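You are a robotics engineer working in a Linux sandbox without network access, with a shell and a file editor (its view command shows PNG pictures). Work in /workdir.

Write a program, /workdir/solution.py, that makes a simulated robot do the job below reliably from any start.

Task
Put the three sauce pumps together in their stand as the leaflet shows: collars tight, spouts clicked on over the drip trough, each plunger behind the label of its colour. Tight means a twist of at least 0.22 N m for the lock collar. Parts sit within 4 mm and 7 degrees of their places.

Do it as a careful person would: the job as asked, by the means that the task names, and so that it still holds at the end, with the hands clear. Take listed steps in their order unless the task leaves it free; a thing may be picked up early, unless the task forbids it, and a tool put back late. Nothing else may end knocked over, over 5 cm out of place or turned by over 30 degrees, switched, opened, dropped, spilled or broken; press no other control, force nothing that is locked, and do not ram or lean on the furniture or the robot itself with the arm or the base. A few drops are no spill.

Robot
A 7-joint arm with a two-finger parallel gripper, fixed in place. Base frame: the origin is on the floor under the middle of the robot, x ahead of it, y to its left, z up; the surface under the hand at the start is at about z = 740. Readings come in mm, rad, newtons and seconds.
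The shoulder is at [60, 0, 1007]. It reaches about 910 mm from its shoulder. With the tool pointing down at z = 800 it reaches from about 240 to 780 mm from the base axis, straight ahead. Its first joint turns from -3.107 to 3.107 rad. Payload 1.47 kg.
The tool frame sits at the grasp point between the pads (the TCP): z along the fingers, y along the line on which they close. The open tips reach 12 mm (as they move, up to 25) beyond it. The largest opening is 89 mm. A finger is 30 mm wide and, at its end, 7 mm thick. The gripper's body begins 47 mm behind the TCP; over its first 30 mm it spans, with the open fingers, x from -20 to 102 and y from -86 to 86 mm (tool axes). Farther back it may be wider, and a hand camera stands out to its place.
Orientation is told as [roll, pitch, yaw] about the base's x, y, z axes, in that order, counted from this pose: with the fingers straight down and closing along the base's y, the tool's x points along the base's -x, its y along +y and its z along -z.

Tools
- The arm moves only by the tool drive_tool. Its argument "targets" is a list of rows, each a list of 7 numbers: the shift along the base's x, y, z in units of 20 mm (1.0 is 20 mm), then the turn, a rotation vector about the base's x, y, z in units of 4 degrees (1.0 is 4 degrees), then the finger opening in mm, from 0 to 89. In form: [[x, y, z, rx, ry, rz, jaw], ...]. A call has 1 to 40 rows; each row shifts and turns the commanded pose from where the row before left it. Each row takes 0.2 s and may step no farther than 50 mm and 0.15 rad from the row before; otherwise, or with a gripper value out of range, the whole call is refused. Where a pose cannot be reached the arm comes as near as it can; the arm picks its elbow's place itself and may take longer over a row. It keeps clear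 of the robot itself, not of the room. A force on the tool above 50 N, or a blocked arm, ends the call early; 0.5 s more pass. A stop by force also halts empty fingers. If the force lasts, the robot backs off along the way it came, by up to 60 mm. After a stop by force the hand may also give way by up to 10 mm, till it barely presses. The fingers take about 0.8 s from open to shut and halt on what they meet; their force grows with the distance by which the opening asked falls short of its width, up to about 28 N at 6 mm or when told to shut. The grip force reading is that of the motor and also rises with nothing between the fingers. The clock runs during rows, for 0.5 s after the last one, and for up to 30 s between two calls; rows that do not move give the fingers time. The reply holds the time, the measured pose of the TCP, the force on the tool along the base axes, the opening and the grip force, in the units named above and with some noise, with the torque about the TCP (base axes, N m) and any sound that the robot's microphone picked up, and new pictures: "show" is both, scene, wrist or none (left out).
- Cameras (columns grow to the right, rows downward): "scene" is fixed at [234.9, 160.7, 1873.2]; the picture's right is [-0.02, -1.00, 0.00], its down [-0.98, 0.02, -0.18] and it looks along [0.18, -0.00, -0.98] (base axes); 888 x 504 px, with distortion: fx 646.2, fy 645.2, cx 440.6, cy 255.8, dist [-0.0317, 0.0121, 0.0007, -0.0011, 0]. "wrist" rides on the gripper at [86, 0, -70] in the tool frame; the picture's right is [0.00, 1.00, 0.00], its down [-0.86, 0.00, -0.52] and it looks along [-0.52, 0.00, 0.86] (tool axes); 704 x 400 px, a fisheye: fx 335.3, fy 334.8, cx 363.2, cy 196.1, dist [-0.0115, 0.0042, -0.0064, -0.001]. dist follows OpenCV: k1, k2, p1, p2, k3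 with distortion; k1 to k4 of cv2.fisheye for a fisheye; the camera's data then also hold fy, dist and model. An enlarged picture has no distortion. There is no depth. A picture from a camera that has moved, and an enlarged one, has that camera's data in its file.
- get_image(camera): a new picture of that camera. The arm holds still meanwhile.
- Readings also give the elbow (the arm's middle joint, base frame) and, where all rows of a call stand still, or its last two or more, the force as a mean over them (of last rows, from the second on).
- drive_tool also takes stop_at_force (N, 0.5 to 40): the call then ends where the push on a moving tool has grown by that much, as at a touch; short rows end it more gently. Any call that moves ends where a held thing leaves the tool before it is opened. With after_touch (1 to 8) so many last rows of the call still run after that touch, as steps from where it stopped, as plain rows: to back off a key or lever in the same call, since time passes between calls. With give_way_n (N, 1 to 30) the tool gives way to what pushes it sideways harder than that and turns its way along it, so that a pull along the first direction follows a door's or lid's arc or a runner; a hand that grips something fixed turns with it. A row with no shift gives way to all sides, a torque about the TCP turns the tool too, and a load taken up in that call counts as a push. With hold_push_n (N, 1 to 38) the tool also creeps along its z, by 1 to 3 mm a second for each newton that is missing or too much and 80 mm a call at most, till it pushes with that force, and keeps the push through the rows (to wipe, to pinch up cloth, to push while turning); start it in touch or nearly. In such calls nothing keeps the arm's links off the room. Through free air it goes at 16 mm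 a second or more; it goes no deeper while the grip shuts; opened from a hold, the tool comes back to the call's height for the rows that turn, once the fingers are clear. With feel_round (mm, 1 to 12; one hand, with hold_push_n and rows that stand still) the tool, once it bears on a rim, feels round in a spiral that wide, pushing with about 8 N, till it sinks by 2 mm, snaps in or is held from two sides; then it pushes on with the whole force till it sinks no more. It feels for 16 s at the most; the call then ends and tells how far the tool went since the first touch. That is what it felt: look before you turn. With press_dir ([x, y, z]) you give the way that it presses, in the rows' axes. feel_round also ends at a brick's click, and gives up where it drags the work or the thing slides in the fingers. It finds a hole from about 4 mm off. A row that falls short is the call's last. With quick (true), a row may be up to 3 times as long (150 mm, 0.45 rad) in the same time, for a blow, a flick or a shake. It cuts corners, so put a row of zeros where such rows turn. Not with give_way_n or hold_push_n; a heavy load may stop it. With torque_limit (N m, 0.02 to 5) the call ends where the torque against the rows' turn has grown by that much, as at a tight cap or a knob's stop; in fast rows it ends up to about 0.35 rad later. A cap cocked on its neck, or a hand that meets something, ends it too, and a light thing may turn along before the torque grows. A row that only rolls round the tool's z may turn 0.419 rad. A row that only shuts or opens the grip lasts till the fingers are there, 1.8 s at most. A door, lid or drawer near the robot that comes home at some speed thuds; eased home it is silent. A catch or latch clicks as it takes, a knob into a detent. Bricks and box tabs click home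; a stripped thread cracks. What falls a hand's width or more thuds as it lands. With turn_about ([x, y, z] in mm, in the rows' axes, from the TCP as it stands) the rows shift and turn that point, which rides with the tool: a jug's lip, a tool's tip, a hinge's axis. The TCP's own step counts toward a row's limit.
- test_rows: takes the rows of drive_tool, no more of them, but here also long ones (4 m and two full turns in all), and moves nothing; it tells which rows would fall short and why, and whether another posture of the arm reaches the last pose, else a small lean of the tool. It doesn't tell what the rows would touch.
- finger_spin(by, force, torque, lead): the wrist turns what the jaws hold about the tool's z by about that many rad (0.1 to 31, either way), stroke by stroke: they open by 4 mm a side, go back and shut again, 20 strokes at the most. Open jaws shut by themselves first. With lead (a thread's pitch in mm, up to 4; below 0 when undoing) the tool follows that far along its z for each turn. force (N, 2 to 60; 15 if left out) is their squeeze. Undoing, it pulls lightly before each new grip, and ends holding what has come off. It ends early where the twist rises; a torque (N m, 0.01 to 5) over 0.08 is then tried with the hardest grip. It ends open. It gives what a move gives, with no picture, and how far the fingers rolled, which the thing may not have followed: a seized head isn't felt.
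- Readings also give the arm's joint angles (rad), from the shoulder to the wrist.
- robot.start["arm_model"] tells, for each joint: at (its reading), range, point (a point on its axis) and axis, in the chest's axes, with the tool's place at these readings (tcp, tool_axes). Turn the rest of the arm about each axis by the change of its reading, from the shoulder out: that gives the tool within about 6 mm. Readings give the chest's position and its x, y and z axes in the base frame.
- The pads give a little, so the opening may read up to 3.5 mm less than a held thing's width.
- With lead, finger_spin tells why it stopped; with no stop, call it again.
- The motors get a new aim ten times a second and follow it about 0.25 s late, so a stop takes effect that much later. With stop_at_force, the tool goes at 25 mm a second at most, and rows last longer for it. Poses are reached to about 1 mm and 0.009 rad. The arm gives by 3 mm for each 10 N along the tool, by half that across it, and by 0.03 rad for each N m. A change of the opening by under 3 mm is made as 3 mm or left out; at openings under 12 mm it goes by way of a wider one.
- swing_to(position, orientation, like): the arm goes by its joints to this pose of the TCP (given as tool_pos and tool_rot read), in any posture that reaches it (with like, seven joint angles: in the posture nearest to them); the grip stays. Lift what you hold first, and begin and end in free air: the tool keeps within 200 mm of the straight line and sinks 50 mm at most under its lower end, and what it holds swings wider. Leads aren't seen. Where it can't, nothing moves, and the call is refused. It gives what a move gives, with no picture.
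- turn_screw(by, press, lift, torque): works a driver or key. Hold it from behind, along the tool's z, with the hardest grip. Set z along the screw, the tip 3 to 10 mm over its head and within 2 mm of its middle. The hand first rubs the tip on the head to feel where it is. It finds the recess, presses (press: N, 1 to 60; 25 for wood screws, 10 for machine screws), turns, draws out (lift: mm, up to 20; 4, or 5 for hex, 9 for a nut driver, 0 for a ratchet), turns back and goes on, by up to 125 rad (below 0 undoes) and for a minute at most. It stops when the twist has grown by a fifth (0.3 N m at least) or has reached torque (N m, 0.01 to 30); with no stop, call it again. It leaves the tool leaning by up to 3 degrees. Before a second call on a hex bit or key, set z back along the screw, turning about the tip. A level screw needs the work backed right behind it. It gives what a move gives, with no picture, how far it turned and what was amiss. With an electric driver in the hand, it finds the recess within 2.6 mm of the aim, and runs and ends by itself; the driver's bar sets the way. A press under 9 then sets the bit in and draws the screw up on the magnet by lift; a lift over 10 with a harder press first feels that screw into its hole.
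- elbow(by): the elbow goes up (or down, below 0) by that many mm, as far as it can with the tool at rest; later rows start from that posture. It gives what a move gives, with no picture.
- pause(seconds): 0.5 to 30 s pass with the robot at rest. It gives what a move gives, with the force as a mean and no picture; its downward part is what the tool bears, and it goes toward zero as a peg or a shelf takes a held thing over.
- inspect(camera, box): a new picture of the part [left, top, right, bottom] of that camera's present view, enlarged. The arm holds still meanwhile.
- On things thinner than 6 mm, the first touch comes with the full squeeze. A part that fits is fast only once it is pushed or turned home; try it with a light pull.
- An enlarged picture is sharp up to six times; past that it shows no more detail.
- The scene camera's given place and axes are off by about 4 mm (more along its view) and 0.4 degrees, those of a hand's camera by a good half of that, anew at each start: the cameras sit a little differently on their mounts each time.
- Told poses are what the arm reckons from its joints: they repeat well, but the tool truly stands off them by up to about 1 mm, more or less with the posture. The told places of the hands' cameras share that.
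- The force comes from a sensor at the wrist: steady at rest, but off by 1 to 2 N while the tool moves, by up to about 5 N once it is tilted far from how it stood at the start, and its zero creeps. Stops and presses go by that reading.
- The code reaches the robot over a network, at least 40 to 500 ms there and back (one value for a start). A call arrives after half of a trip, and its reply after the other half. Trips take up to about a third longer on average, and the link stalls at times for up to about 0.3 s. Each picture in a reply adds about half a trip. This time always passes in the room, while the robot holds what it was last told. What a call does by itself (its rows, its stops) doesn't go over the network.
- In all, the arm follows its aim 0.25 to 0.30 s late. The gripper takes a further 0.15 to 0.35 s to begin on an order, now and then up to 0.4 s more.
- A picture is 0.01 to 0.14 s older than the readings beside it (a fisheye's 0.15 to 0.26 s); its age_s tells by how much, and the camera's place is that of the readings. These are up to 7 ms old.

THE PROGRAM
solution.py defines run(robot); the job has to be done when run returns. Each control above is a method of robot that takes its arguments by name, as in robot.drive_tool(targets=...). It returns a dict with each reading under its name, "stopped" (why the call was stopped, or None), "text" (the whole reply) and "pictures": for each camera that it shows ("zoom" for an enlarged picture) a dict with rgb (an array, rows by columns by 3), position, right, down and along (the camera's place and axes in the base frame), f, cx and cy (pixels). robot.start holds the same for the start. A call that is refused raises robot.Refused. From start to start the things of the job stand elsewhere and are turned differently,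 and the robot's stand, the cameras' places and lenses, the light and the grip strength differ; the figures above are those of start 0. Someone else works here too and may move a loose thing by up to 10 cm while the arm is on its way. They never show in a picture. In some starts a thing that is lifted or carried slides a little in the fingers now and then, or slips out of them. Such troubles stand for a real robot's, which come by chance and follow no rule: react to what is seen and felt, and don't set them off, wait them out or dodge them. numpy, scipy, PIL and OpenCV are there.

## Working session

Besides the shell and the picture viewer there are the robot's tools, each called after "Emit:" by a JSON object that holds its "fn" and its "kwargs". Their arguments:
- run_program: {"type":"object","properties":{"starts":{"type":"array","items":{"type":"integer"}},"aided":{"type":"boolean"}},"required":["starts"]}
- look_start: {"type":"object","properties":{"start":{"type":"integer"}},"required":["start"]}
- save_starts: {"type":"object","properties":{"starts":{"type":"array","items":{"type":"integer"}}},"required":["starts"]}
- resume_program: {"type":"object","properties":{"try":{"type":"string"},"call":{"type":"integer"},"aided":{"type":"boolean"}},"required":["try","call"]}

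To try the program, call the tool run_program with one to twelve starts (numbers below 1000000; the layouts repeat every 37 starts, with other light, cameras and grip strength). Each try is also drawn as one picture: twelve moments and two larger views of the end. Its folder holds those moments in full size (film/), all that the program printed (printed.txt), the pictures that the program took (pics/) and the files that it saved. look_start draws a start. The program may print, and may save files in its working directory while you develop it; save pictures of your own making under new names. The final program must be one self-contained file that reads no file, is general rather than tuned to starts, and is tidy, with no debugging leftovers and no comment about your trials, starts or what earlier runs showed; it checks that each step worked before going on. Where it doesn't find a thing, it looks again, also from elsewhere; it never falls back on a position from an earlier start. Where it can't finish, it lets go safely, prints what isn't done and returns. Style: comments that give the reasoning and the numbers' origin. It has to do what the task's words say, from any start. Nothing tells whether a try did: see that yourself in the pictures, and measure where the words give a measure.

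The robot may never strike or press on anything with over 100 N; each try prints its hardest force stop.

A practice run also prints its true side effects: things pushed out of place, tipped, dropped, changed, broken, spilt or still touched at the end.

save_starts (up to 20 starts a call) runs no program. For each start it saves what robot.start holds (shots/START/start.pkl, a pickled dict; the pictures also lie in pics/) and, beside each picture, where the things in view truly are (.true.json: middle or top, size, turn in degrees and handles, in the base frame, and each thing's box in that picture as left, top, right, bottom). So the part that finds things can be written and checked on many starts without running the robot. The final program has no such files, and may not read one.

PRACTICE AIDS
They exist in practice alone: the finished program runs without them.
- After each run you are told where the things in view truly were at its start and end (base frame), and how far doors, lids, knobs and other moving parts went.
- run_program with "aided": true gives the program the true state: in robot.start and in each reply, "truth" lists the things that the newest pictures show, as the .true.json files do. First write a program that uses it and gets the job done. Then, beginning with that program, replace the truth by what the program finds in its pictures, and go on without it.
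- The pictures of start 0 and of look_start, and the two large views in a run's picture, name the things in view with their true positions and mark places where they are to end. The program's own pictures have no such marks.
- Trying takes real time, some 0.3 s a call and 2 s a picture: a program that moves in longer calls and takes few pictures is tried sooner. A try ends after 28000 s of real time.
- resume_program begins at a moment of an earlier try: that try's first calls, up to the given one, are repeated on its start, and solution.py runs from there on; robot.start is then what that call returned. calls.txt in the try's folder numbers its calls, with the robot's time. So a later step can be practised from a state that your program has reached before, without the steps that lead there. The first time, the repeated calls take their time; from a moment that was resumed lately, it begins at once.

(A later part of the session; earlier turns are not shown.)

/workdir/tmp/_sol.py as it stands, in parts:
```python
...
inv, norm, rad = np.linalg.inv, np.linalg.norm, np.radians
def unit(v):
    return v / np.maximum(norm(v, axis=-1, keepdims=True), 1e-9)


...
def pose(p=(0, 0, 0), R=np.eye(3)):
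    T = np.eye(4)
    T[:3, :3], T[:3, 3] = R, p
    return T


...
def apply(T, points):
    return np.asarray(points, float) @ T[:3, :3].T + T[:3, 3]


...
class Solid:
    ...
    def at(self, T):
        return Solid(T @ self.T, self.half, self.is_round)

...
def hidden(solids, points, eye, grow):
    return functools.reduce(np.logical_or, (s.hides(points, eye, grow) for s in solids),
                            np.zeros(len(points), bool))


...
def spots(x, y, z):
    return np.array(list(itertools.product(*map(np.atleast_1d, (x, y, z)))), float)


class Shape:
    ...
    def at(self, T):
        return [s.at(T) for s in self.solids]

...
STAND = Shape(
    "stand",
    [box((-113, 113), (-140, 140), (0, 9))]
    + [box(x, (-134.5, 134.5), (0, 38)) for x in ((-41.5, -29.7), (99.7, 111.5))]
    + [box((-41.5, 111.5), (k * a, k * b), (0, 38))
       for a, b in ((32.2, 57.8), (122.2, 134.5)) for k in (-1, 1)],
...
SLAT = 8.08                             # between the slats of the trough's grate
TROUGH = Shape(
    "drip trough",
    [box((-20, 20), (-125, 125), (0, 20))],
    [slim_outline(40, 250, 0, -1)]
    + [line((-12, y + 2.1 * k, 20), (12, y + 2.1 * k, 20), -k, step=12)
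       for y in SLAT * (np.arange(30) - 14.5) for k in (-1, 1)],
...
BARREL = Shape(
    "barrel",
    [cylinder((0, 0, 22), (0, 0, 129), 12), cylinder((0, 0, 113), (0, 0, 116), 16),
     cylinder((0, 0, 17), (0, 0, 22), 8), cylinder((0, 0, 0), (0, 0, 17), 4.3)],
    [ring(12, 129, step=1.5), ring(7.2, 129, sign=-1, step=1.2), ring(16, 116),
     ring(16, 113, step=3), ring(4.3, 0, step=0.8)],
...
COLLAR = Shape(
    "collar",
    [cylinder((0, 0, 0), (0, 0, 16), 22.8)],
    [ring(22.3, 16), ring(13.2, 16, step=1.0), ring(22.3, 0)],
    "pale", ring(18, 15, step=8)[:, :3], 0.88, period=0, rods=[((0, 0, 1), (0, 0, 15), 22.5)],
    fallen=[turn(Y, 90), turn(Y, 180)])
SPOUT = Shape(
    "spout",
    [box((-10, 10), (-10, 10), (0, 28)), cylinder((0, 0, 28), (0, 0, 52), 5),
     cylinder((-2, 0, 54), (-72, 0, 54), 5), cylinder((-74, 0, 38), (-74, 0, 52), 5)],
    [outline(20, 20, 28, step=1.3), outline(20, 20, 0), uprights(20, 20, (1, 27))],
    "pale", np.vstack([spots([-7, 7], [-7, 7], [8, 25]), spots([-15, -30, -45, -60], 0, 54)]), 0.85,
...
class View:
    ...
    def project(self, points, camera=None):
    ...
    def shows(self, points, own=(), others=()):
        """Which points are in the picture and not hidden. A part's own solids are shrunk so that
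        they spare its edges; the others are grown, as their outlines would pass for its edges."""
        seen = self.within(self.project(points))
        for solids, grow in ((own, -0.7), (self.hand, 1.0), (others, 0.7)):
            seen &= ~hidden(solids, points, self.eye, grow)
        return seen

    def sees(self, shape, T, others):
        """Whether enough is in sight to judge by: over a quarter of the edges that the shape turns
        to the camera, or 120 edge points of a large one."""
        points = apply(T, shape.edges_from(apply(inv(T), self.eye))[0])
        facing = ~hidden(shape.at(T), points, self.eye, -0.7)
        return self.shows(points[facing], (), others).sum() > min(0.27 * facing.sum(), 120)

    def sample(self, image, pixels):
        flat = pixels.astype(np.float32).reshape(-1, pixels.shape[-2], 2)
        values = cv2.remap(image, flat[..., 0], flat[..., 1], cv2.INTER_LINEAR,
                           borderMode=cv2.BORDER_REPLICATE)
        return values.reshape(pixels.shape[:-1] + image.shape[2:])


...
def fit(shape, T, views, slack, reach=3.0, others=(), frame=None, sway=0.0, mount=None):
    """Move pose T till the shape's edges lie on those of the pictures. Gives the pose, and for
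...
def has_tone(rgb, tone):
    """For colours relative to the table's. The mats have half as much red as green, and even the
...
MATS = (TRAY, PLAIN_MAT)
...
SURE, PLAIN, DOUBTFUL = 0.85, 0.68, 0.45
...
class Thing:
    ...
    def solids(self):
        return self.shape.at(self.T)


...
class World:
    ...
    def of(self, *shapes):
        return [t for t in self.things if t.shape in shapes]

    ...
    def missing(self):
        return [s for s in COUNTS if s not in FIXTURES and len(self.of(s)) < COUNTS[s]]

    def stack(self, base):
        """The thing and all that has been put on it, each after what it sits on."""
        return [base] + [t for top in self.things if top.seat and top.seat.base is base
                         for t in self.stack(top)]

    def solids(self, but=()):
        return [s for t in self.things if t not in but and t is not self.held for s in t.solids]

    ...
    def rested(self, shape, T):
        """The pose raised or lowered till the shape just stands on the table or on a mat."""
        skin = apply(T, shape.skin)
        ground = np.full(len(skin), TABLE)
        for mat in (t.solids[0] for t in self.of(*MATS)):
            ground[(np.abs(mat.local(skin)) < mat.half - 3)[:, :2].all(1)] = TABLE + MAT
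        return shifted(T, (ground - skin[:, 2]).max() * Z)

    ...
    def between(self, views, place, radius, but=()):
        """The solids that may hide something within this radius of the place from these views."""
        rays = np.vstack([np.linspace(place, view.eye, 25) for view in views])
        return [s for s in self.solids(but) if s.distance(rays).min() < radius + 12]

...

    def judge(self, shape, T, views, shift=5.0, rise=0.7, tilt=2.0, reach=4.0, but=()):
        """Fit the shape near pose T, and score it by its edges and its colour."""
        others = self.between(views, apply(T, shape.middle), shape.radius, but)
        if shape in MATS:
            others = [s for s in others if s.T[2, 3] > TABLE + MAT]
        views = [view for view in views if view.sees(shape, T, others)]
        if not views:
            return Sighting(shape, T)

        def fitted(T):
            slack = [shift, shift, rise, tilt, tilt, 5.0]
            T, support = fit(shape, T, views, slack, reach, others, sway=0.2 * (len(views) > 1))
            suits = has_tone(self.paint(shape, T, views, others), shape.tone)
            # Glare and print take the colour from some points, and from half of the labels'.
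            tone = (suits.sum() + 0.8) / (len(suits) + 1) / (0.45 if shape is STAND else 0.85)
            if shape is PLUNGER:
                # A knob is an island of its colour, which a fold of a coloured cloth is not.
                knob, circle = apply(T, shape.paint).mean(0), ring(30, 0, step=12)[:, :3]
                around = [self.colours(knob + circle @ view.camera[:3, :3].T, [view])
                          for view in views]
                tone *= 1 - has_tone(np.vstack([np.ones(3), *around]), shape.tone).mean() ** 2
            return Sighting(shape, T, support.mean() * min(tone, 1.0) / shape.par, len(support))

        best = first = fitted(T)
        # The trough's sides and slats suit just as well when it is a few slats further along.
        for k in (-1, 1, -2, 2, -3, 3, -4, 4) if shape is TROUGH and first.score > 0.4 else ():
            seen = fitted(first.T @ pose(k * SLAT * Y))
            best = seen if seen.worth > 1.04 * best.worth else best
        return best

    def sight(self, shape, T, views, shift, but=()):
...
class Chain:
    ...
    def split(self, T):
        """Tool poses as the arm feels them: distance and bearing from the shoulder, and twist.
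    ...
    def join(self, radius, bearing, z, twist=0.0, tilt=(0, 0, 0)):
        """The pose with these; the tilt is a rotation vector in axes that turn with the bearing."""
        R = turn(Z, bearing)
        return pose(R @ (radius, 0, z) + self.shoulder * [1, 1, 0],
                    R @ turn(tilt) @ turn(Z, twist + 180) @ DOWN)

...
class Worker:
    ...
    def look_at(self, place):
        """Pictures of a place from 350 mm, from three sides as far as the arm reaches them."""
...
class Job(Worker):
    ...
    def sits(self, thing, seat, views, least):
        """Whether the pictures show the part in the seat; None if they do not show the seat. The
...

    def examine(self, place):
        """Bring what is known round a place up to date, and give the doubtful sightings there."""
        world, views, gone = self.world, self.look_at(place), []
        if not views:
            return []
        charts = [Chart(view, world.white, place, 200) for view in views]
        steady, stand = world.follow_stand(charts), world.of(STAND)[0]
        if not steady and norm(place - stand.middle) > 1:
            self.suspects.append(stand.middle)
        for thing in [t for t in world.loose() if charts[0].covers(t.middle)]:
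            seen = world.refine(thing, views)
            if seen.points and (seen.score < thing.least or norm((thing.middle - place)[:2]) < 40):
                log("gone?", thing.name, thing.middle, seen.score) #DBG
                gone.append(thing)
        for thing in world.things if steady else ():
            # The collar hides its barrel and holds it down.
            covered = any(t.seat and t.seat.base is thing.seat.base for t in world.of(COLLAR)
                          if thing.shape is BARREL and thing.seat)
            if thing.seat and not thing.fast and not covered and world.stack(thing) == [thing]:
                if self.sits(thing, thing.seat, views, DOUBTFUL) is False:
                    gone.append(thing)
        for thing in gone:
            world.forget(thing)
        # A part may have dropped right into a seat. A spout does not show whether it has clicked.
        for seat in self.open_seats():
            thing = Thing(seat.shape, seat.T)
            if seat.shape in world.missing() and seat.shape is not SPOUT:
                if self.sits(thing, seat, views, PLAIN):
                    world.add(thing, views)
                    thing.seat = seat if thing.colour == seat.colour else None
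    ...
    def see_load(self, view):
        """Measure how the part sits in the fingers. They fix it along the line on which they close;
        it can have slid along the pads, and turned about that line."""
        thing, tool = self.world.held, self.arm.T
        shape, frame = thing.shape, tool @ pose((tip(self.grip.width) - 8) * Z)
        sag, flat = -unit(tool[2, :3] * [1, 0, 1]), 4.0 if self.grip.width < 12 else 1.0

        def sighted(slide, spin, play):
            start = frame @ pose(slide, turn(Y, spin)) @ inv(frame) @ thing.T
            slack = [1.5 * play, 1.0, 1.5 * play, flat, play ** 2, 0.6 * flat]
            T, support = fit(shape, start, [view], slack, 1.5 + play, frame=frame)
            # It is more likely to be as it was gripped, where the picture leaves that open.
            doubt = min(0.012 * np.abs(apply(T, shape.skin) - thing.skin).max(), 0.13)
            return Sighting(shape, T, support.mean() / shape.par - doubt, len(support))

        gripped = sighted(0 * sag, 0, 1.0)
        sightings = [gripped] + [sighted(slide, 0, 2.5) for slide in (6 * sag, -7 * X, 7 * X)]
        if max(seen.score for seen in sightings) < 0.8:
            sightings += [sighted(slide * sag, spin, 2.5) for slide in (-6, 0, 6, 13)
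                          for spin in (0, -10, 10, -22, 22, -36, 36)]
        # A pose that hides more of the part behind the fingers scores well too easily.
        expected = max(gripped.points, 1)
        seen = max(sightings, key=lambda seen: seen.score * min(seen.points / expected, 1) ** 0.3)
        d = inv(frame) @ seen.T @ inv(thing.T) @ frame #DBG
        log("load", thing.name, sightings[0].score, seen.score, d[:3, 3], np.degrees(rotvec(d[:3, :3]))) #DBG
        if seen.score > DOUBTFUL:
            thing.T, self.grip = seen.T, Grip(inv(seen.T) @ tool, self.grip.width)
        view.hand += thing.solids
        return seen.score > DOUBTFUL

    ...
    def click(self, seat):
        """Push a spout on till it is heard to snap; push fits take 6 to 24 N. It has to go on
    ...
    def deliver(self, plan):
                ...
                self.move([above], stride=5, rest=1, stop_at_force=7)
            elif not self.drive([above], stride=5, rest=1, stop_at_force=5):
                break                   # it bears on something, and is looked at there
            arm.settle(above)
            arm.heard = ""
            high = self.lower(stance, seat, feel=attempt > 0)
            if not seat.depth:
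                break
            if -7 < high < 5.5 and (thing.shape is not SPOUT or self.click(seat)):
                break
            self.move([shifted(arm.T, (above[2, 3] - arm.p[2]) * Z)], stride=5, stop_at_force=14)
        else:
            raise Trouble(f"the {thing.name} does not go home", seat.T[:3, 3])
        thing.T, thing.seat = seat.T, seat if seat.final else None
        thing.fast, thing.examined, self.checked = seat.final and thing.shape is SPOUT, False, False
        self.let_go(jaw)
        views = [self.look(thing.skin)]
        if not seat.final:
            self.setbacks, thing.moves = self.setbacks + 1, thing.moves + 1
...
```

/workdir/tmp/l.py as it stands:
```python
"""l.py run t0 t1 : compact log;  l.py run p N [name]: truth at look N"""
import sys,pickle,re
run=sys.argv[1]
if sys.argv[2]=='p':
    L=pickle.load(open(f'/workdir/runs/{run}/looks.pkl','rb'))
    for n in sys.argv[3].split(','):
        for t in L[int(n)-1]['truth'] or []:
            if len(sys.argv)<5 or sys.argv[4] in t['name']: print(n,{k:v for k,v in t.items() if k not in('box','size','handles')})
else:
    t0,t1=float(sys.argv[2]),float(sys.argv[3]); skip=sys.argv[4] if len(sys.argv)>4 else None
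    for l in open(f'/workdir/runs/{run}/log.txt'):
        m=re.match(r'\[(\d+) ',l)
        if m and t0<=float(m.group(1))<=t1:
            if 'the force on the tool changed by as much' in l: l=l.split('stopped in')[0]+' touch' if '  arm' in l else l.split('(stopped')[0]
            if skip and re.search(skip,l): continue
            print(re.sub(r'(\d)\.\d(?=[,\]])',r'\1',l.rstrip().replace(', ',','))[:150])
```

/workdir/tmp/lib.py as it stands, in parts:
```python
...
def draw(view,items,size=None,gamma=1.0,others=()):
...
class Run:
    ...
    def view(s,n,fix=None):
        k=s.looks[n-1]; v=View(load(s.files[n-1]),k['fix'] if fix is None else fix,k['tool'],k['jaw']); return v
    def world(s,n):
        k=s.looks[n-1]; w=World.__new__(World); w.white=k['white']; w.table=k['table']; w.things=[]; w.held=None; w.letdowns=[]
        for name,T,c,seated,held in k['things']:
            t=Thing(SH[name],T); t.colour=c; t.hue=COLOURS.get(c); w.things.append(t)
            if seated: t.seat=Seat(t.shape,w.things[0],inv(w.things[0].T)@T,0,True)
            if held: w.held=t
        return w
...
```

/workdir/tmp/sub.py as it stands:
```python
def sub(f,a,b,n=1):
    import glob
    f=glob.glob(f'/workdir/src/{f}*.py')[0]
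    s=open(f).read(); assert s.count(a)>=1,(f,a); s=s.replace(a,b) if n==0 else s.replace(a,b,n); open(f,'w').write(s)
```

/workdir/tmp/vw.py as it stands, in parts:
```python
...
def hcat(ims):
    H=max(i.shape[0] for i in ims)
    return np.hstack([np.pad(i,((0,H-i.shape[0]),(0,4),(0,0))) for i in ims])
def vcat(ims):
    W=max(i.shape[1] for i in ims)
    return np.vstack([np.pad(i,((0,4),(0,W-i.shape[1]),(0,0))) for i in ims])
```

```bash
cd /workdir; sed -n 60,196p src/20_shapes.py
```

```text
def bend(x, z, start):
    """The spout's tube on a quarter turn of 12 mm radius about (x, z), as three short rods."""
    angles = rad(start + np.arange(0, 91, 30))
    places = [(x + 12 * np.cos(a), 0, z + 12 * np.sin(a)) for a in angles]
    return [(a, b, 5) for a, b in zip(places, places[1:])]


def spots(x, y, z):
    return np.array(list(itertools.product(*map(np.atleast_1d, (x, y, z)))), float)


class Shape:
    """What a thing looks like and what room it takes.

    edges: its fixed edges. fine: those that show only from near. skyline: those that show only
    against the background. rods: round pieces, whose outline depends on the viewpoint; if `boxy`,
    they are just its rounded corners. tone, paint: its colour, and points that show it. par: the
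    share of its edges that a good picture shows. period: the turn about its z after which it looks
    the same (0 if round). fallen: the other ways in which it can come to rest.
    """

    def __init__(self, name, solids, edges, tone, paint, par, fine=(), skyline=(), rods=(),
                 boxy=False, period=360, fallen=()):
        self.name, self.solids, self.par, self.boxy = name, solids, par, boxy
        self.edges, self.fine, self.skyline = (np.vstack([np.zeros((0, 7)), *e])
                                               for e in (edges, fine, skyline))
        self.tone, self.paint, self.period = tone, paint, period
        self.rods = np.vstack([np.zeros((0, 8)), *(rod(*r) for r in rods)])
        self.skin = np.vstack([s.skin() for s in solids])
        self.middle = (self.skin.min(0) + self.skin.max(0)) / 2
        self.radius = norm(self.skin - self.middle, axis=1).max()
        self.likes = np.array([pose(R=turn(Z, a)) for a in range(0, 360, period or 15)])
        self.rests = [self.laid(R) for R in [np.eye(3), *fallen]]

    def laid(self, R):
        """The pose so turned that has the middle over the origin and the lowest point at z = 0."""
        return pose((*(-R @ self.middle)[:2], -(self.skin @ R[2]).min()), R)

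    def leanings(self):
        """All other ways up, about 22 degrees apart, for a part that leans on something."""
        ups = [rest[2, :3] for rest in self.rests]
        for tilt in np.arange(22.5, 180, 22.5):
            for way in np.linspace(0, 360, 4 * round(4 * np.sin(rad(tilt))), endpoint=False):
                up = turn(Z, way) @ turn(Y, tilt) @ Z
                if (self.likes[:, :3, :3] @ up @ np.transpose(ups)).max() < np.cos(rad(12)):
                    ups.append(up)
        return [self.laid(swing(up, Z)) for up in ups[len(self.rests):]]

    def at(self, T):
        return [s.at(T) for s in self.solids]

    def edges_from(self, eye, near=False):
        axis, along, radius, slope = np.split(self.rods, [3, 6, 7], axis=1)
        ahead = ((eye - axis) * along).sum(1, keepdims=True)
        out = eye - axis - ahead * along
        cos = np.clip((radius + slope * ahead) / (norm(out, axis=1, keepdims=True) + 1e-9), -1, 1)
        toward, aside = unit(out) * cos, np.cross(along, unit(out)) * np.sqrt(1 - cos ** 2)
        outlines = []
        for side in (toward - aside, toward + aside):
            real = (side * axis > 0)[:, :2].all(1) if self.boxy else np.abs(cos[:, 0]) < 0.9
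            outlines.append(np.column_stack([axis + radius * side, unit(along + slope * side),
                                             0 * radius])[real])
        beyond = np.cross(self.skyline[:, 3:6], eye - self.skyline[:, :3])[:, 2] > 0
        fine = [self.fine] if near else []
        edges = np.vstack([self.edges, *fine, self.skyline[beyond], *outlines])
        return edges[:, :3], edges[:, 3:6], edges[:, 6]


TABLE, MAT = 740.0, 8.0                 # the table's height and the thickness of its two mats
PITCH = 90.0                            # between the stand's three bays
BAYS = (PITCH, 0.0, -PITCH)
LABELS = [spots([-39.6, -31.4], y + np.linspace(-33, 33, 6), 38) for y in BAYS]
STAND = Shape(
    "stand",
    [box((-113, 113), (-140, 140), (0, 9))]
    + [box(x, (-134.5, 134.5), (0, 38)) for x in ((-41.5, -29.7), (99.7, 111.5))]
    + [box((-41.5, 111.5), (k * a, k * b), (0, 38))
       for a, b in ((32.2, 57.8), (122.2, 134.5)) for k in (-1, 1)],
    [outline(11, 76, 38, x=-35.5, y=y) for y in BAYS]
    + [outline(153, 269, 38, x=35)] + [outline(129.4, 64.4, 38, x=35, y=y) for y in BAYS],
    "coloured", np.vstack(LABELS), 0.65)
SLAT = 8.08                             # between the slats of the trough's grate
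TROUGH = Shape(
    "drip trough",
    [box((-20, 20), (-125, 125), (0, 20))],
    [slim_outline(40, 250, 0, -1)]
    + [line((-12, y + 2.1 * k, 20), (12, y + 2.1 * k, 20), -k, step=12)
       for y in SLAT * (np.arange(30) - 14.5) for k in (-1, 1)],
    "dark", spots([-13, 13], [-120, -112, -60, 0, 60, 112, 120], 15), 0.84, period=180,
    skyline=[slim_outline(40, 250, 19.7, -1)],
    fine=[slim_outline(39.4, 249.4, 20, 1)],
    fallen=[turn(Y, 90), turn(Y, 180)])
JAR = Shape(
    "jar",
    [box((-60, 60), (y - 1.25, y + 1.25), (0, 110)) for y in (-26.75, 26.75)]
    + [box((x - 1.25, x + 1.25), (-28, 28), (0, 110)) for x in (-58.75, 58.75)]
    + [box((-60, 60), (-28, 28), (0, 3))],
    [outline(120, 56, 110, 7, sign=1), outline(115, 51, 110, 4.5, sign=-1), outline(120, 56, 0, 7)],
    "pale", spots([-48, -16, 16, 48], [-18, 18], [15, 100]), 0.75, period=180, boxy=True,
    rods=[((x, y, 4), (x, y, 106), 7) for x in (-53, 53) for y in (-21, 21)],
    fallen=[turn(X, 90), turn(Y, 90), turn(X, 180)])
NECK, PORT = 18.0, -40.0                # where they are along the lid
LID = Shape(
    "lid",
    [box((-62, 62), (-30, 30), (8, 16)), box((-57, 57), (-25, 25), (0, 8)),
     cylinder((NECK, 0, 16), (NECK, 0, 27), 16), box((PORT - 5, PORT + 5), (-5, 5), (16, 25))],
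    [ring(15.7, 27, NECK, sign=1), ring(13.4, 27, NECK, sign=-1), outline(124, 60, 8.7, 8, sign=-1),
     outline(10, 10, 16, x=PORT, sign=-1, step=1.5), ring(13, 0, NECK)],
    "dark", spots([-55, -25, 0, 25, 55], [-24, 24], 12), 0.78,
    skyline=[outline(124, 60, 15.3, 8, sign=-1)],
    fine=[outline(122.6, 58.6, 16, 7.3, sign=1), outline(10, 10, 24, x=PORT, step=1.5),
          uprights(10, 10, (16.5, 23.5), PORT, 1.5)],
    fallen=[turn(Y, 182)])
BARREL = Shape(
    "barrel",
    [cylinder((0, 0, 22), (0, 0, 129), 12), cylinder((0, 0, 113), (0, 0, 116), 16),
     cylinder((0, 0, 17), (0, 0, 22), 8), cylinder((0, 0, 0), (0, 0, 17), 4.3)],
    [ring(12, 129, step=1.5), ring(7.2, 129, sign=-1, step=1.2), ring(16, 116),
     ring(16, 113, step=3), ring(4.3, 0, step=0.8)],
    "pale", np.vstack([ring(10, 127, step=7)[:, :3], ring(8, 100, step=12)[:, :3]]), 0.83, period=0,
    rods=[((0, 0, 24), (0, 0, 112), 12), ((0, 0, 117), (0, 0, 128), 12),
          ((0, 0, 1), (0, 0, 11), 4.3), ((0, 0, 13), (0, 0, 21.5), 5, 11.3)],
    fallen=[turn(Y, 87.5)])
COLLAR = Shape(
    "collar",
    [cylinder((0, 0, 0), (0, 0, 16), 22.8)],
    [ring(22.3, 16), ring(13.2, 16, step=1.0), ring(22.3, 0)],
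    "pale", ring(18, 15, step=8)[:, :3], 0.88, period=0, rods=[((0, 0, 1), (0, 0, 15), 22.5)],
    fallen=[turn(Y, 90), turn(Y, 180)])
SPOUT = Shape(
    "spout",
    [box((-10, 10), (-10, 10), (0, 28)), cylinder((0, 0, 28), (0, 0, 52), 5),
     cylinder((-2, 0, 54), (-72, 0, 54), 5), cylinder((-74, 0, 38), (-74, 0, 52), 5)],
    [outline(20, 20, 28, step=1.3), outline(20, 20, 0), uprights(20, 20, (1, 27))],
    "pale", np.vstack([spots([-7, 7], [-7, 7], [8, 25]), spots([-15, -30, -45, -60], 0, 54)]), 0.85,
```

```bash
cd /workdir; python3 tmp/l.py 020_start228 60 131 | cut -c1-125; cat > tmp/q2.py <<'E'
from lib import *
R=Run('020_start228')
ims=[]
for n,m in ((13,14),(14,14),(15,15),(17,15)):
    v=R.view(n); w=R.world(m); t=w.of(TROUGH)[0]
    T=R.looks[n-1]['tool']@inv(R.looks[m-1]['tool'])@t.T if w.held else t.T
    ims.append(draw(v,[(t.shape,T)],700))
cv2.imwrite('/workdir/tmp/a.png',vcat([hcat(ims[:2]),hcat(ims[2:])]))
E
cd tmp; python3 q2.py
```

```text
[88 p11] refined drip trough 0.65 [636,28,758] [-1,-0,0] 0.24
[94 p12] refined drip trough 0.72 [636,28,757] [-0,0,-0] 0.3
[104 p12] gripped [0,-0,0] 40.0 [0,0,1]
[113 p13] load drip trough 0.96 0.96 [0,0,1] [0,0,-0]
[113 p13] base stand 1.29 [0,0,0] -0.52
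[119 p14] load drip trough 0.84 0.9 [-8,-1,-2] [0,0,-0]
[119 p14] base stand 1.32 [0,0,0] 0.41
[128 p14]   arm [316,265,783] 40.0 [0,-0,1]  touch
[128 p14] lowered [0,-0,1] [0,-0,1]
[131 p15] sits? drip trough 0.67 [-6,5,1] 1.94 -0.43
```

View /workdir/tmp/a.png

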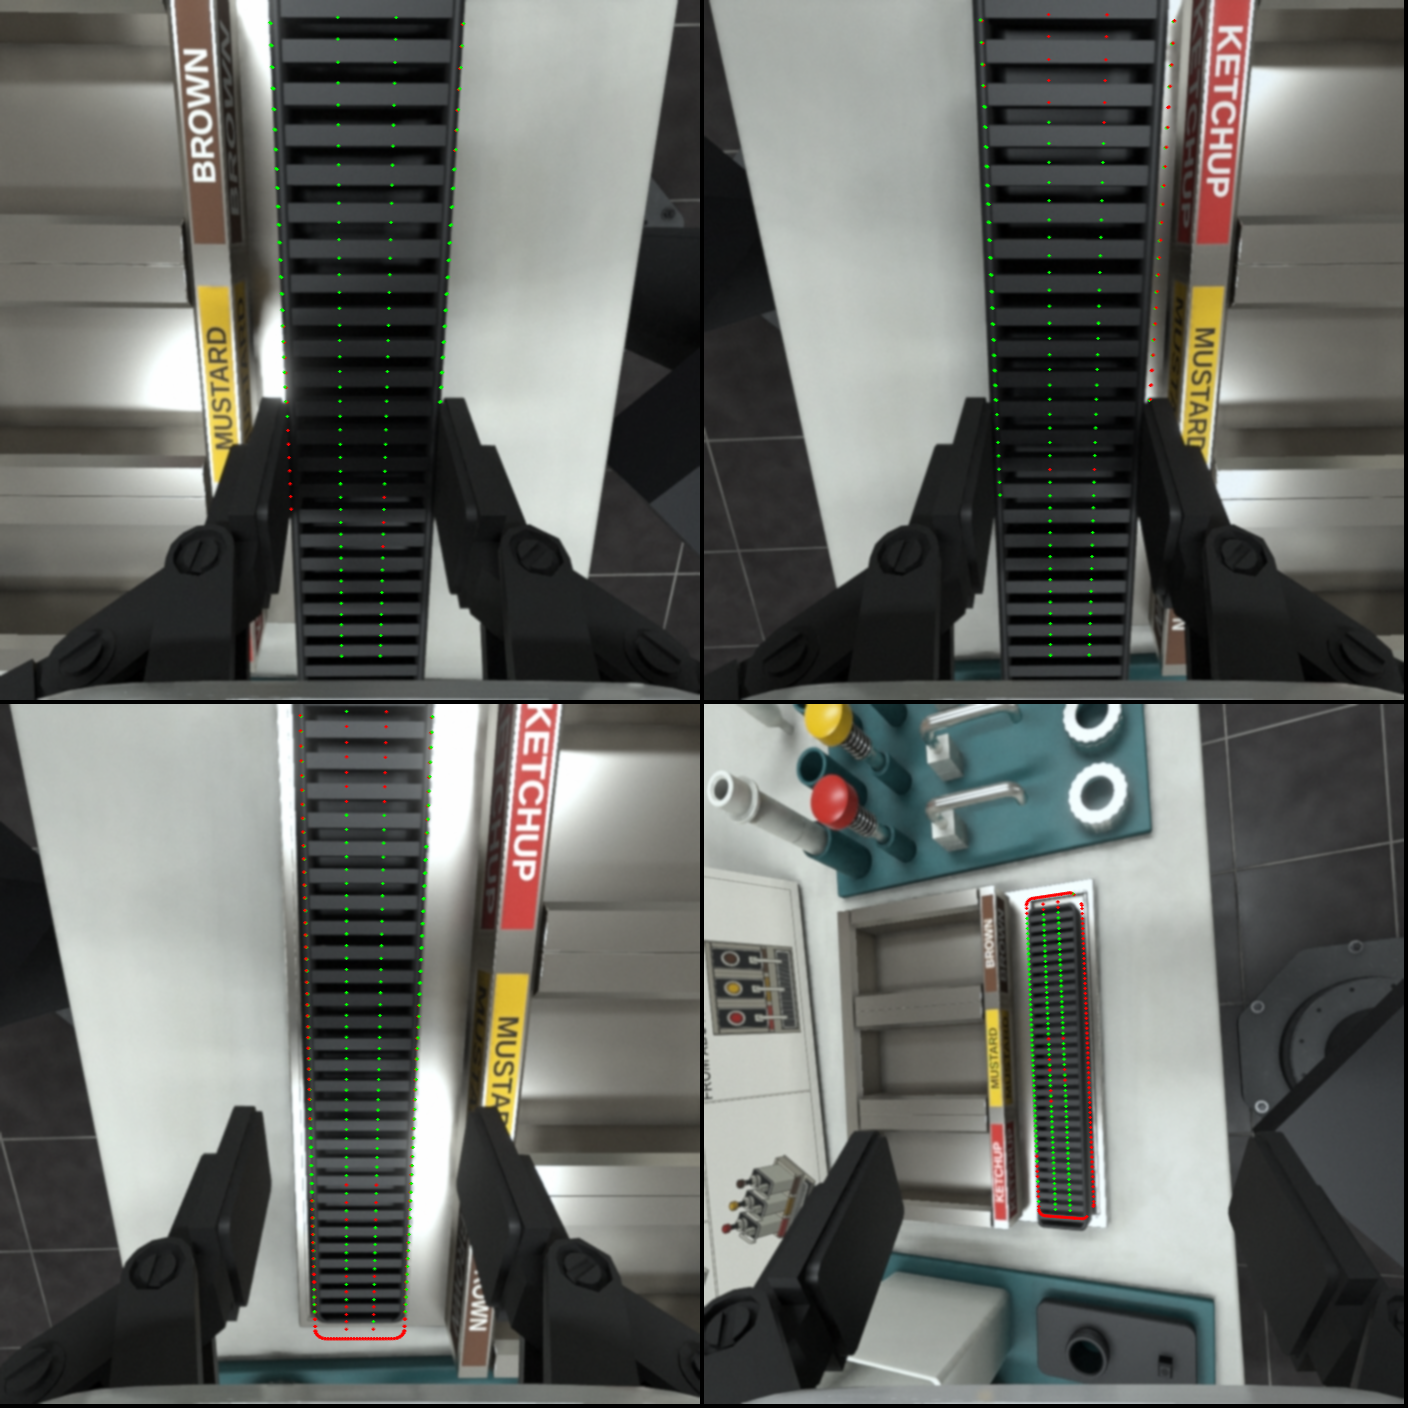

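```bash
cd /workdir; sed -n 1,60p src/35_search.py; grep -n "def hidden" -A14 src/10_geometry.py; cat tmp/p1.py | head -40; cat tmp/sub.py
```

```text
# ---------------------------------------------------------------------------------------------
# Finding things: their colours, and a search for their outlines in a picture from above.
# ---------------------------------------------------------------------------------------------

def table_white(views):
    """The table's colour, which tells the light's brightness and cast: it is most of what is
    bright and nearly grey."""
    rgb = np.concatenate([view.rgb[::8, ::8].reshape(-1, 3) for view in views])
    rgb = rgb[(np.ptp(rgb, axis=1) < 0.3 * rgb.max(1)) & (rgb.max(1) < 253)]
    return np.median(rgb[rgb[:, 1] >= 0.75 * np.percentile(rgb[:, 1], 90)], axis=0)


def has_tone(rgb, tone):
    """For colours relative to the table's. The mats have half as much red as green, and even the
    brown knob has 1.5 times as much red as blue; the lids are a third as bright as the table."""
    r, g, b = np.moveaxis(rgb + 0.04, -1, 0)
    teal, coloured = g > 1.3 * r, r > 1.3 * b
    grey = ~teal & ~coloured
    return {"teal": teal, "coloured": coloured & (r > 0.2),
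            "dark": grey & (g < 0.6), "pale": grey & (g > 0.3)}[tone]


COLOURS = {"red": 0.03, "brown": 0.32, "yellow": 0.8}      # their hues, in rising order


def hue(rgb):
    """Where green lies between blue and red, in the most coloured third of the samples. Highlights
    and white print add the same to all three, which leaves this as it is."""
    r, g, b = np.median(rgb[np.argsort(rgb[:, 2] - rgb[:, 0])[:1 + len(rgb) // 3]], axis=0)
    return (g - b) / max(r - b, 0.01)


def total(maps):
    """Sum of maps that go up to 10: 25 of them fit in a byte, which adds up fastest."""
    return sum(functools.reduce(np.add, maps[k:k + 25]).astype(np.float32)
               for k in range(0, len(maps), 25))


class Chart:
    """A picture laid flat on the table, about a point, as maps of edges by direction and of tones.
    What is higher up looks the same there, only enlarged about the point under the camera."""

    BINS, UNSEEN = 24, 5

    def __init__(self, view, white, centre, radius):
        self.view, self.eye = view, view.eye
        self.cell = max(0.8, (self.eye[2] - TABLE) / view.focal[0])
        ticks = np.arange(-radius, radius, self.cell)
        self.corner, self.size = np.asarray(centre[:2]) - radius, 2 * radius
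        grid = np.dstack(np.broadcast_arrays(centre[0] + ticks, centre[1] + ticks[:, None], TABLE))
        pixels = view.project(grid)
        self.coarse = grid[2::5, 2::5].copy()
        rgb = view.sample(view.rgb, pixels)
        self.rgb, log = rgb / white.astype(np.float32), np.log(rgb + 25.0)
        dx, dy = (cv2.Sobel(log, -1, *order, scale=1 / 8) for order in ((1, 0), (0, 1)))
        xx, yy, xy = (dx * dx).sum(2), (dy * dy).sum(2), (dx * dy).sum(2)
        across = 0.5 * np.arctan2(2 * xy, xx - yy)
        across += np.pi * (np.cos(across) * dx.sum(2) + np.sin(across) * dy.sum(2) < 0)
        self.across, self.strength = across, (xx + yy) / (xx + yy + 0.02 ** 2)
135:def hidden(solids, points, eye, grow):
136-    return functools.reduce(np.logical_or, (s.hides(points, eye, grow) for s in solids),
137-                            np.zeros(len(points), bool))
138-
139-
140-def distance(solids, points):
141-    return functools.reduce(np.minimum, (s.distance(points) for s in solids),
142-                            np.full(points.shape[:-1], 1e4))
143-
from lib import *
import time
def job_at(run,n):
    st=int(run.split('start')[1]); d=pickle.load(open(f'/workdir/shots/{st%37}/start.pkl','rb'))
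    class R:
        start=d
        class Refused(Exception): pass
    j=Job(R); r=Run(run); j.world=W=r.world(n); W.held=None
    # restore seats
    stand=W.of(STAND)[0]
    for shape,under,places,depth in STEPS:
        for t in W.of(shape):
            if t.seat:
                best=min(((b,p) for b in W.of(under) for p in places),key=lambda bp:norm(apply(bp[0].T,bp[1])-t.T[:3,3]))
                t.seat=Seat(shape,best[0],pose(best[1]),depth,True); t.fast=shape in (COLLAR,SPOUT)
    j.labels=['red','yellow','brown']; j.planner=Planner(j.arm.chain,W)
    return j
if __name__=='__main__':
  for run,n in (('018_start166',81),('018_start163',82),('018_start174',69)):
    j=job_at(run,n); W=j.world; P=j.planner
    sp=[t for t in W.loose() if t.shape is SPOUT][0]; seat=j.open_seats()[0]
    print(run,sp.middle,seat.T[:3,3],[ (t.name,t.middle.round()) for t in W.of(PLUNGER)])
    G=GRIPS[SPOUT]
    takes=P.stances(sp,sp.T,G); leaves=P.stances(sp,seat.T,G)
    for k,g in enumerate(G):
        def lim(st):
            tool=st.tools[k,0]; b=carried(tool[None],hand_balls(g.jaw(3.5)))[0]; b[FINGER_BALLS:,3]+=3.5
            o=[]
            for t in W.things:
                if t is sp: continue
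                r=np.array([s.distance(b[:,:3])-b[:,3] for s in t.solids]); o.append((round(r.min(),1),t.name,int(r.min(0).argmin())))
            return min(o)
        print(k,g.G[:3,3].round(),g.G[:3,2].round(2),g.G[:3,0].round(2),'take',round(takes.costs[k,0],1),round(takes.best(k)[0],1),lim(takes),'leave',round(leaves.costs[k,0],1),round(leaves.best(k)[0],1),lim(leaves))
def sub(f,a,b,n=1):
    import glob
    f=glob.glob(f'/workdir/src/{f}*.py')[0]
    s=open(f).read(); assert s.count(a)>=1,(f,a); s=s.replace(a,b) if n==0 else s.replace(a,b,n); open(f,'w').write(s)
```

```bash
cd /workdir/tmp; cat > e1.py <<'E'
from sub import sub
sub('40_','''    def judge(self, shape, T, views, shift''','''    def ends_seen(self, T, views, others):
        """At how many points the trough's dark body ends where it would in this pose."""
        inside, beyond = (apply(T, spots([-12, 0, 12], [-y, y], [3, 20])) for y in (121, 129))
        count = 0
        for view in views:
            clear = view.shows(inside, (), others) & view.shows(beyond, (), others)
            clear &= ~hidden(TROUGH.at(T), beyond + 60 * unit(beyond - view.eye), view.eye, 0)
            dark, past = (view.sample(view.rgb, view.project(points)) / self.white
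                          for points in (inside, beyond))
            ends = ~has_tone(past, "dark") | (past.sum(1) > 2 * dark.sum(1) + 0.5)
            count += (clear & has_tone(dark, "dark") & ends).sum()
        return count

    def judge(self, shape, T, views, shift''')
sub('40_','''        best = first = fitted(T)
        # The trough's sides and slats suit just as well when it is a few slats further along.
        for k in (-1, 1, -2, 2, -3, 3, -4, 4) if shape is TROUGH and first.score > 0.4 else ():
            seen = fitted(first.T @ pose(k * SLAT * Y))
            best = seen if seen.worth > 1.04 * best.worth else best
        return best
''','''        seen = fitted(T)
        if shape is TROUGH and seen.score > 0.4:
            # Its sides and slats suit just as well a few slats further along; only its ends tell.
            poses = [seen.T @ pose(k * SLAT * Y) for k in (0, -1, 1, -2, 2, -3, 3, -4, 4)]
            counts = [self.ends_seen(T, views, others) for T in poses]
            if max(counts) > counts[0] + 1:
                return fitted(poses[np.argmax(counts)])
        return seen
''')
sub('40_','''        """The pose raised or lowered till the shape just stands on the table or on a mat."""''','''        """The pose raised or lowered till the shape just stands on the table, on a mat or on the
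        stand's plate, which is as thick."""''')
sub('40_','''        for mat in (t.solids[0] for t in self.of(*MATS)):
            ground[''','''        for mat in (t.solids[0] for t in self.of(*MATS, STAND)):
            ground[''')
sub('70_','''        sightings = [gripped] + [sighted(slide, 0, 2.5) for slide in (6 * sag, -7 * X, 7 * X)]
''','''        # The trough's ends are out of sight here, so it would suit as well one slat further along.
        slides = [6 * sag, 11 * sag] + [-7 * X, 7 * X] * (shape is not TROUGH)
        sightings = [gripped] + [sighted(slide, 0, 2.5) for slide in slides]
''')
sub('70_','''            if -7 < high < 5.5 and (thing.shape is not SPOUT or self.click(seat)):
                break
''','''            # A part that is far in may have slid down in the fingers, and else drops home.
            home = -7 < high < np.clip(seat.depth / 3, 5.5, 16)
            if home and (thing.shape is not SPOUT or self.click(seat)):
                break
''')
sub('70_','''    def examine(self, place):''','''    def unseated(self, thing, place, views):
        """Whether a part that was put in has left its seat, by pictures of this place."""
        world, seat = self.world, thing.seat
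        if thing.fast or world.stack(thing) != [thing]:
            return False
        # The collar hides its barrel and holds it down.
        if thing.shape is BARREL and any(t.shape is COLLAR for t in world.stack(seat.base)):
            return False
        # Seen from aside it can be misjudged, and a missing part may be lying on it.
        if norm(thing.middle - place) > 10:
            if world.missing() or self.sits(thing, seat, views, DOUBTFUL) is not False:
                return False
            views = self.look_at(thing.middle)
        return self.sits(thing, seat, views, DOUBTFUL) is False

    def examine(self, place):''')
sub('70_','''        for thing in world.things if steady else ():
            # The collar hides its barrel and holds it down.
            covered = any(t.seat and t.seat.base is thing.seat.base for t in world.of(COLLAR)
                          if thing.shape is BARREL and thing.seat)
            if thing.seat and not thing.fast and not covered and world.stack(thing) == [thing]:
                if self.sits(thing, thing.seat, views, DOUBTFUL) is False:
                    gone.append(thing)
''','''        gone += [t for t in world.things if steady and t.seat and self.unseated(t, place, views)]
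''')
E
python3 e1.py; cat > q3.py <<'E'
from lib import *
import time
# trough: votes by slat in looks where the true pose is known (seated and confirmed, or at the start)
bad=0;n=0
for run in sys.argv[1:]:
    R=Run(run); out=[]
    for i in range(1,len(R.looks)+1):
        w=R.world(i); tr=w.of(TROUGH)
        if not tr or tr[0] is w.held or i<8 or (i>22 and i%3): continue
        t=tr[0]; v=R.view(i); others=w.between([v],t.middle,TROUGH.radius,[t])
        if not v.sees(TROUGH,t.T,others): continue
        T,sup=fit(TROUGH,t.T,[v],[2.5,2.5,2.5,2.5,2.5,5],4.0,others)
        if sup.mean()/TROUGH.par<0.4: continue
        c=[int(w.ends_seen(T@pose(k*SLAT*Y),[v],others)) for k in range(-4,5)]
        n+=1
        k=int(np.argmax(c))-4 if max(c)>c[4]+1 else 0
        off=apply(inv(t.T),(T@pose(k*SLAT*Y))[:3,3])[1]
        out.append(f"{i}:{c[4]}" if abs(off)<4 else f"\n  p{i} {'seat' if t.seat else 'loose'} off {off:.0f} {c}\n")
    print(run,' '.join(out))
E
python3 q3.py 020_start22{2,4,6,7,8} > q3a.txt & python3 q3.py 020_start23{1,3,4} 020_start2{44,46,53,56} > q3b.txt; wait; cat q3a.txt q3b.txt | grep -v '^ *$' | cut -c1-220
```

```text
020_start222 10:3 11:3 13:3 
  p14 seat off 16 [0, 0, 0, 0, 1, 1, 3, 1, 0]
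 16:3 
  p48 seat off -15 [0, 0, 6, 0, 0, 0, 0, 0, 0]
 54:2 60:6 
  p66 seat off -7 [0, 0, 1, 5, 1, 0, 0, 0, 0]
 75:6 78:2 
  p93 seat off -24 [0, 3, 0, 3, 0, 0, 0, 0, 0]
 99:6 114:5 117:3 132:6 135:6 156:5 159:5 168:9 
  p171 seat off 9 [0, 0, 0, 0, 0, 3, 3, 0, 0]
  p180 seat off -16 [0, 0, 4, 2, 1, 0, 0, 0, 0]
 189:5 
  p195 seat off 10 [0, 0, 0, 0, 0, 4, 2, 0, 0]
 216:9 
  p219 seat off 8 [0, 0, 0, 0, 0, 3, 0, 0, 0]
 222:0 231:5 237:3 249:9 252:0 
  p264 seat off -16 [0, 0, 4, 2, 0, 0, 0, 0, 0]
020_start224 11:3 12:3 16:3 17:3 21:3 22:3 24:3 27:0 39:0 48:6 60:2 81:3 84:4 102:3
020_start226 
  p8 loose off -22 [0, 3, 0, 0, 0, 0, 0, 0, 0]
 10:3 11:3 
  p12 seat off 9 [0, 0, 0, 3, 0, 9, 0, 0, 0]
  p13 seat off -7 [0, 0, 0, 3, 0, 3, 0, 0, 0]
 14:3 
  p15 loose off 16 [0, 0, 0, 0, 0, 0, 3, 0, 0]
 17:3 18:3 22:3 30:3 36:3 60:3 69:2 72:5 84:3 90:3
020_start227 8:6 9:3 11:3 
  p12 seat off 17 [0, 0, 0, 0, 0, 0, 2, 1, 0]
  p13 seat off 18 [0, 0, 0, 0, 0, 0, 3, 1, 0]
  p15 seat off 24 [0, 0, 0, 0, 0, 0, 0, 3, 0]
 16:3 18:6 19:3 20:0 21:6 22:6 24:3 27:6 48:2 
  p75 seat off -8 [0, 0, 0, 3, 0, 0, 0, 0, 0]
 87:4 93:2 102:3 111:0 126:3
020_start228 11:6 12:3 15:3 
  p16 seat off 7 [0, 0, 0, 3, 3, 8, 0, 0, 0]
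  p17 seat off 8 [0, 0, 0, 0, 0, 6, 0, 0, 0]
  p18 seat off 7 [0, 0, 0, 0, 0, 9, 0, 0, 0]
  p19 loose off -13 [0, 0, 0, 3, 0, 0, 3, 0, 0]
 20:0 
  p21 loose off 5 [0, 0, 0, 2, 2, 6, 0, 0, 0]
 22:3 24:3 
  p27 loose off 25 [0, 0, 0, 0, 0, 0, 0, 3, 3]
  p30 loose off 15 [0, 0, 0, 0, 0, 0, 3, 0, 0]
 33:3 48:7 
  p60 seat off 31 [0, 0, 0, 0, 0, 0, 0, 0, 3]
  p78 seat off -24 [0, 3, 0, 3, 0, 0, 0, 0, 0]
 93:0 
  p96 seat off 16 [0, 0, 0, 0, 1, 0, 3, 0, 3]
 117:3
020_start231 8:3 9:3 11:3 
  p12 seat off 7 [0, 0, 0, 0, 0, 2, 2, 0, 0]
  p14 seat off 7 [0, 0, 0, 0, 3, 6, 0, 0, 0]
  p16 seat off 22 [0, 0, 0, 0, 0, 0, 0, 3, 0]
  p17 seat off 15 [0, 0, 0, 0, 1, 1, 3, 0, 0]
 19:7 27:6 
  p51 seat off -17 [0, 0, 6, 0, 1, 0, 0, 0, 0]
  p57 seat off -7 [0, 0, 0, 3, 0, 0, 0, 0, 0]
 63:0 
  p66 loose off -22 [0, 4, 1, 0, 1, 0, 0, 0, 0]
  p78 loose off -10 [0, 0, 0, 3, 0, 3, 0, 3, 0]
  p81 seat off -25 [0, 3, 0, 0, 0, 0, 0, 0, 0]
  p84 seat off -24 [0, 5, 0, 0, 0, 0, 0, 0, 0]
  p90 seat off -6 [0, 0, 0, 6, 0, 0, 0, 0, 0]
  p93 loose off -16 [0, 0, 3, 0, 0, 0, 0, 0, 0]
 96:3 99:0 105:0 108:3 111:3 114:1 
  p123 seat off 24 [0, 0, 0, 0, 0, 0, 0, 3, 0]
 126:0 138:0 144:0 147:5 
  p150 seat off 15 [0, 0, 0, 0, 2, 0, 6, 0, 0]
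 162:3
020_start233 8:6 9:9 10:3 11:2 13:3 
  p14 seat off 17 [0, 0, 0, 0, 0, 0, 3, 0, 0]
 16:6 
  p30 seat off 7 [0, 0, 0, 0, 0, 3, 0, 0, 0]
  p36 loose off -23 [0, 3, 0, 0, 0, 0, 0, 0, 0]
 39:0 87:2 105:8
020_start234 11:3 12:0 14:1 
  p15 seat off 17 [0, 0, 0, 0, 0, 0, 3, 0, 0]
 17:4 33:3 42:0 45:3 51:3 54:2 75:9 78:3
020_start244 8:3 9:3 11:1 
  p12 seat off 16 [0, 0, 0, 0, 0, 0, 3, 1, 0]
  p14 seat off -7 [0, 1, 0, 6, 3, 0, 0, 0, 0]
 30:4 33:2 
  p63 seat off -7 [0, 0, 0, 3, 0, 0, 0, 0, 0]
 78:0 81:0 96:5
020_start246 8:3 9:3 11:3 
  p12 seat off 16 [0, 0, 0, 0, 0, 0, 3, 1, 0]
 14:6 18:3 19:3 30:3 42:2 
  p48 seat off 4 [0, 0, 0, 0, 0, 0, 0, 0, 0]
 63:6 66:4 84:3
020_start253 11:3 12:1 
  p14 seat off -8 [0, 0, 0, 3, 0, 0, 0, 0, 0]
  p15 seat off 16 [0, 0, 0, 0, 0, 0, 4, 0, 0]
 17:3 21:3 33:3 45:2 75:1 78:2 93:6 105:3 111:2 117:6 132:9
020_start256 10:1 12:3 14:4 15:4 16:5 17:3 18:3 
  p22 seat off 16 [0, 0, 0, 0, 0, 0, 3, 0, 0]
 24:9 
  p36 seat off -33 [3, 0, 0, 0, 0, 0, 0, 0, 0]
  p66 seat off -8 [0, 1, 0, 3, 0, 0, 0, 0, 0]
 81:3 84:0 99:5
```

```bash
cd /workdir/tmp; cat > q4.py <<'E'
from lib import *
ims=[]
for run,i in [(a.split(':')[0],int(a.split(':')[1])) for a in sys.argv[1:]]:
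    R=Run('020_start'+run); w=R.world(i); t=w.of(TROUGH)[0]; v=R.view(i); others=w.between([v],t.middle,TROUGH.radius,[t])
    im=draw(v,[],520); k=520/v.rgb.shape[1]
    for y in np.r_[np.arange(-161,-88,8.08),np.arange(89,162,8.08)]:
      for z in (3,20):
        P=apply(t.T,spots([-12,0,12],y,z)); q=v.project(P); c=v.sample(v.rgb,q)/w.white
        for qq,d,s in zip(q,has_tone(c,'dark'),v.shows(P,(),others)):
            if s: cv2.circle(im,tuple(int(x*k) for x in qq),1 if z==3 else 2,(0,255,0) if d else (0,0,255),-1)
    cv2.putText(im,f'{run} {i}',(4,16),0,.55,(0,255,255),2); ims.append(im)
cv2.imwrite('/workdir/tmp/a.png',vcat([hcat(ims[:3]),hcat(ims[3:])]))
E
python3 q4.py 222:14 222:48 226:8 227:12 233:14 231:16
```

```text
(no output)
```

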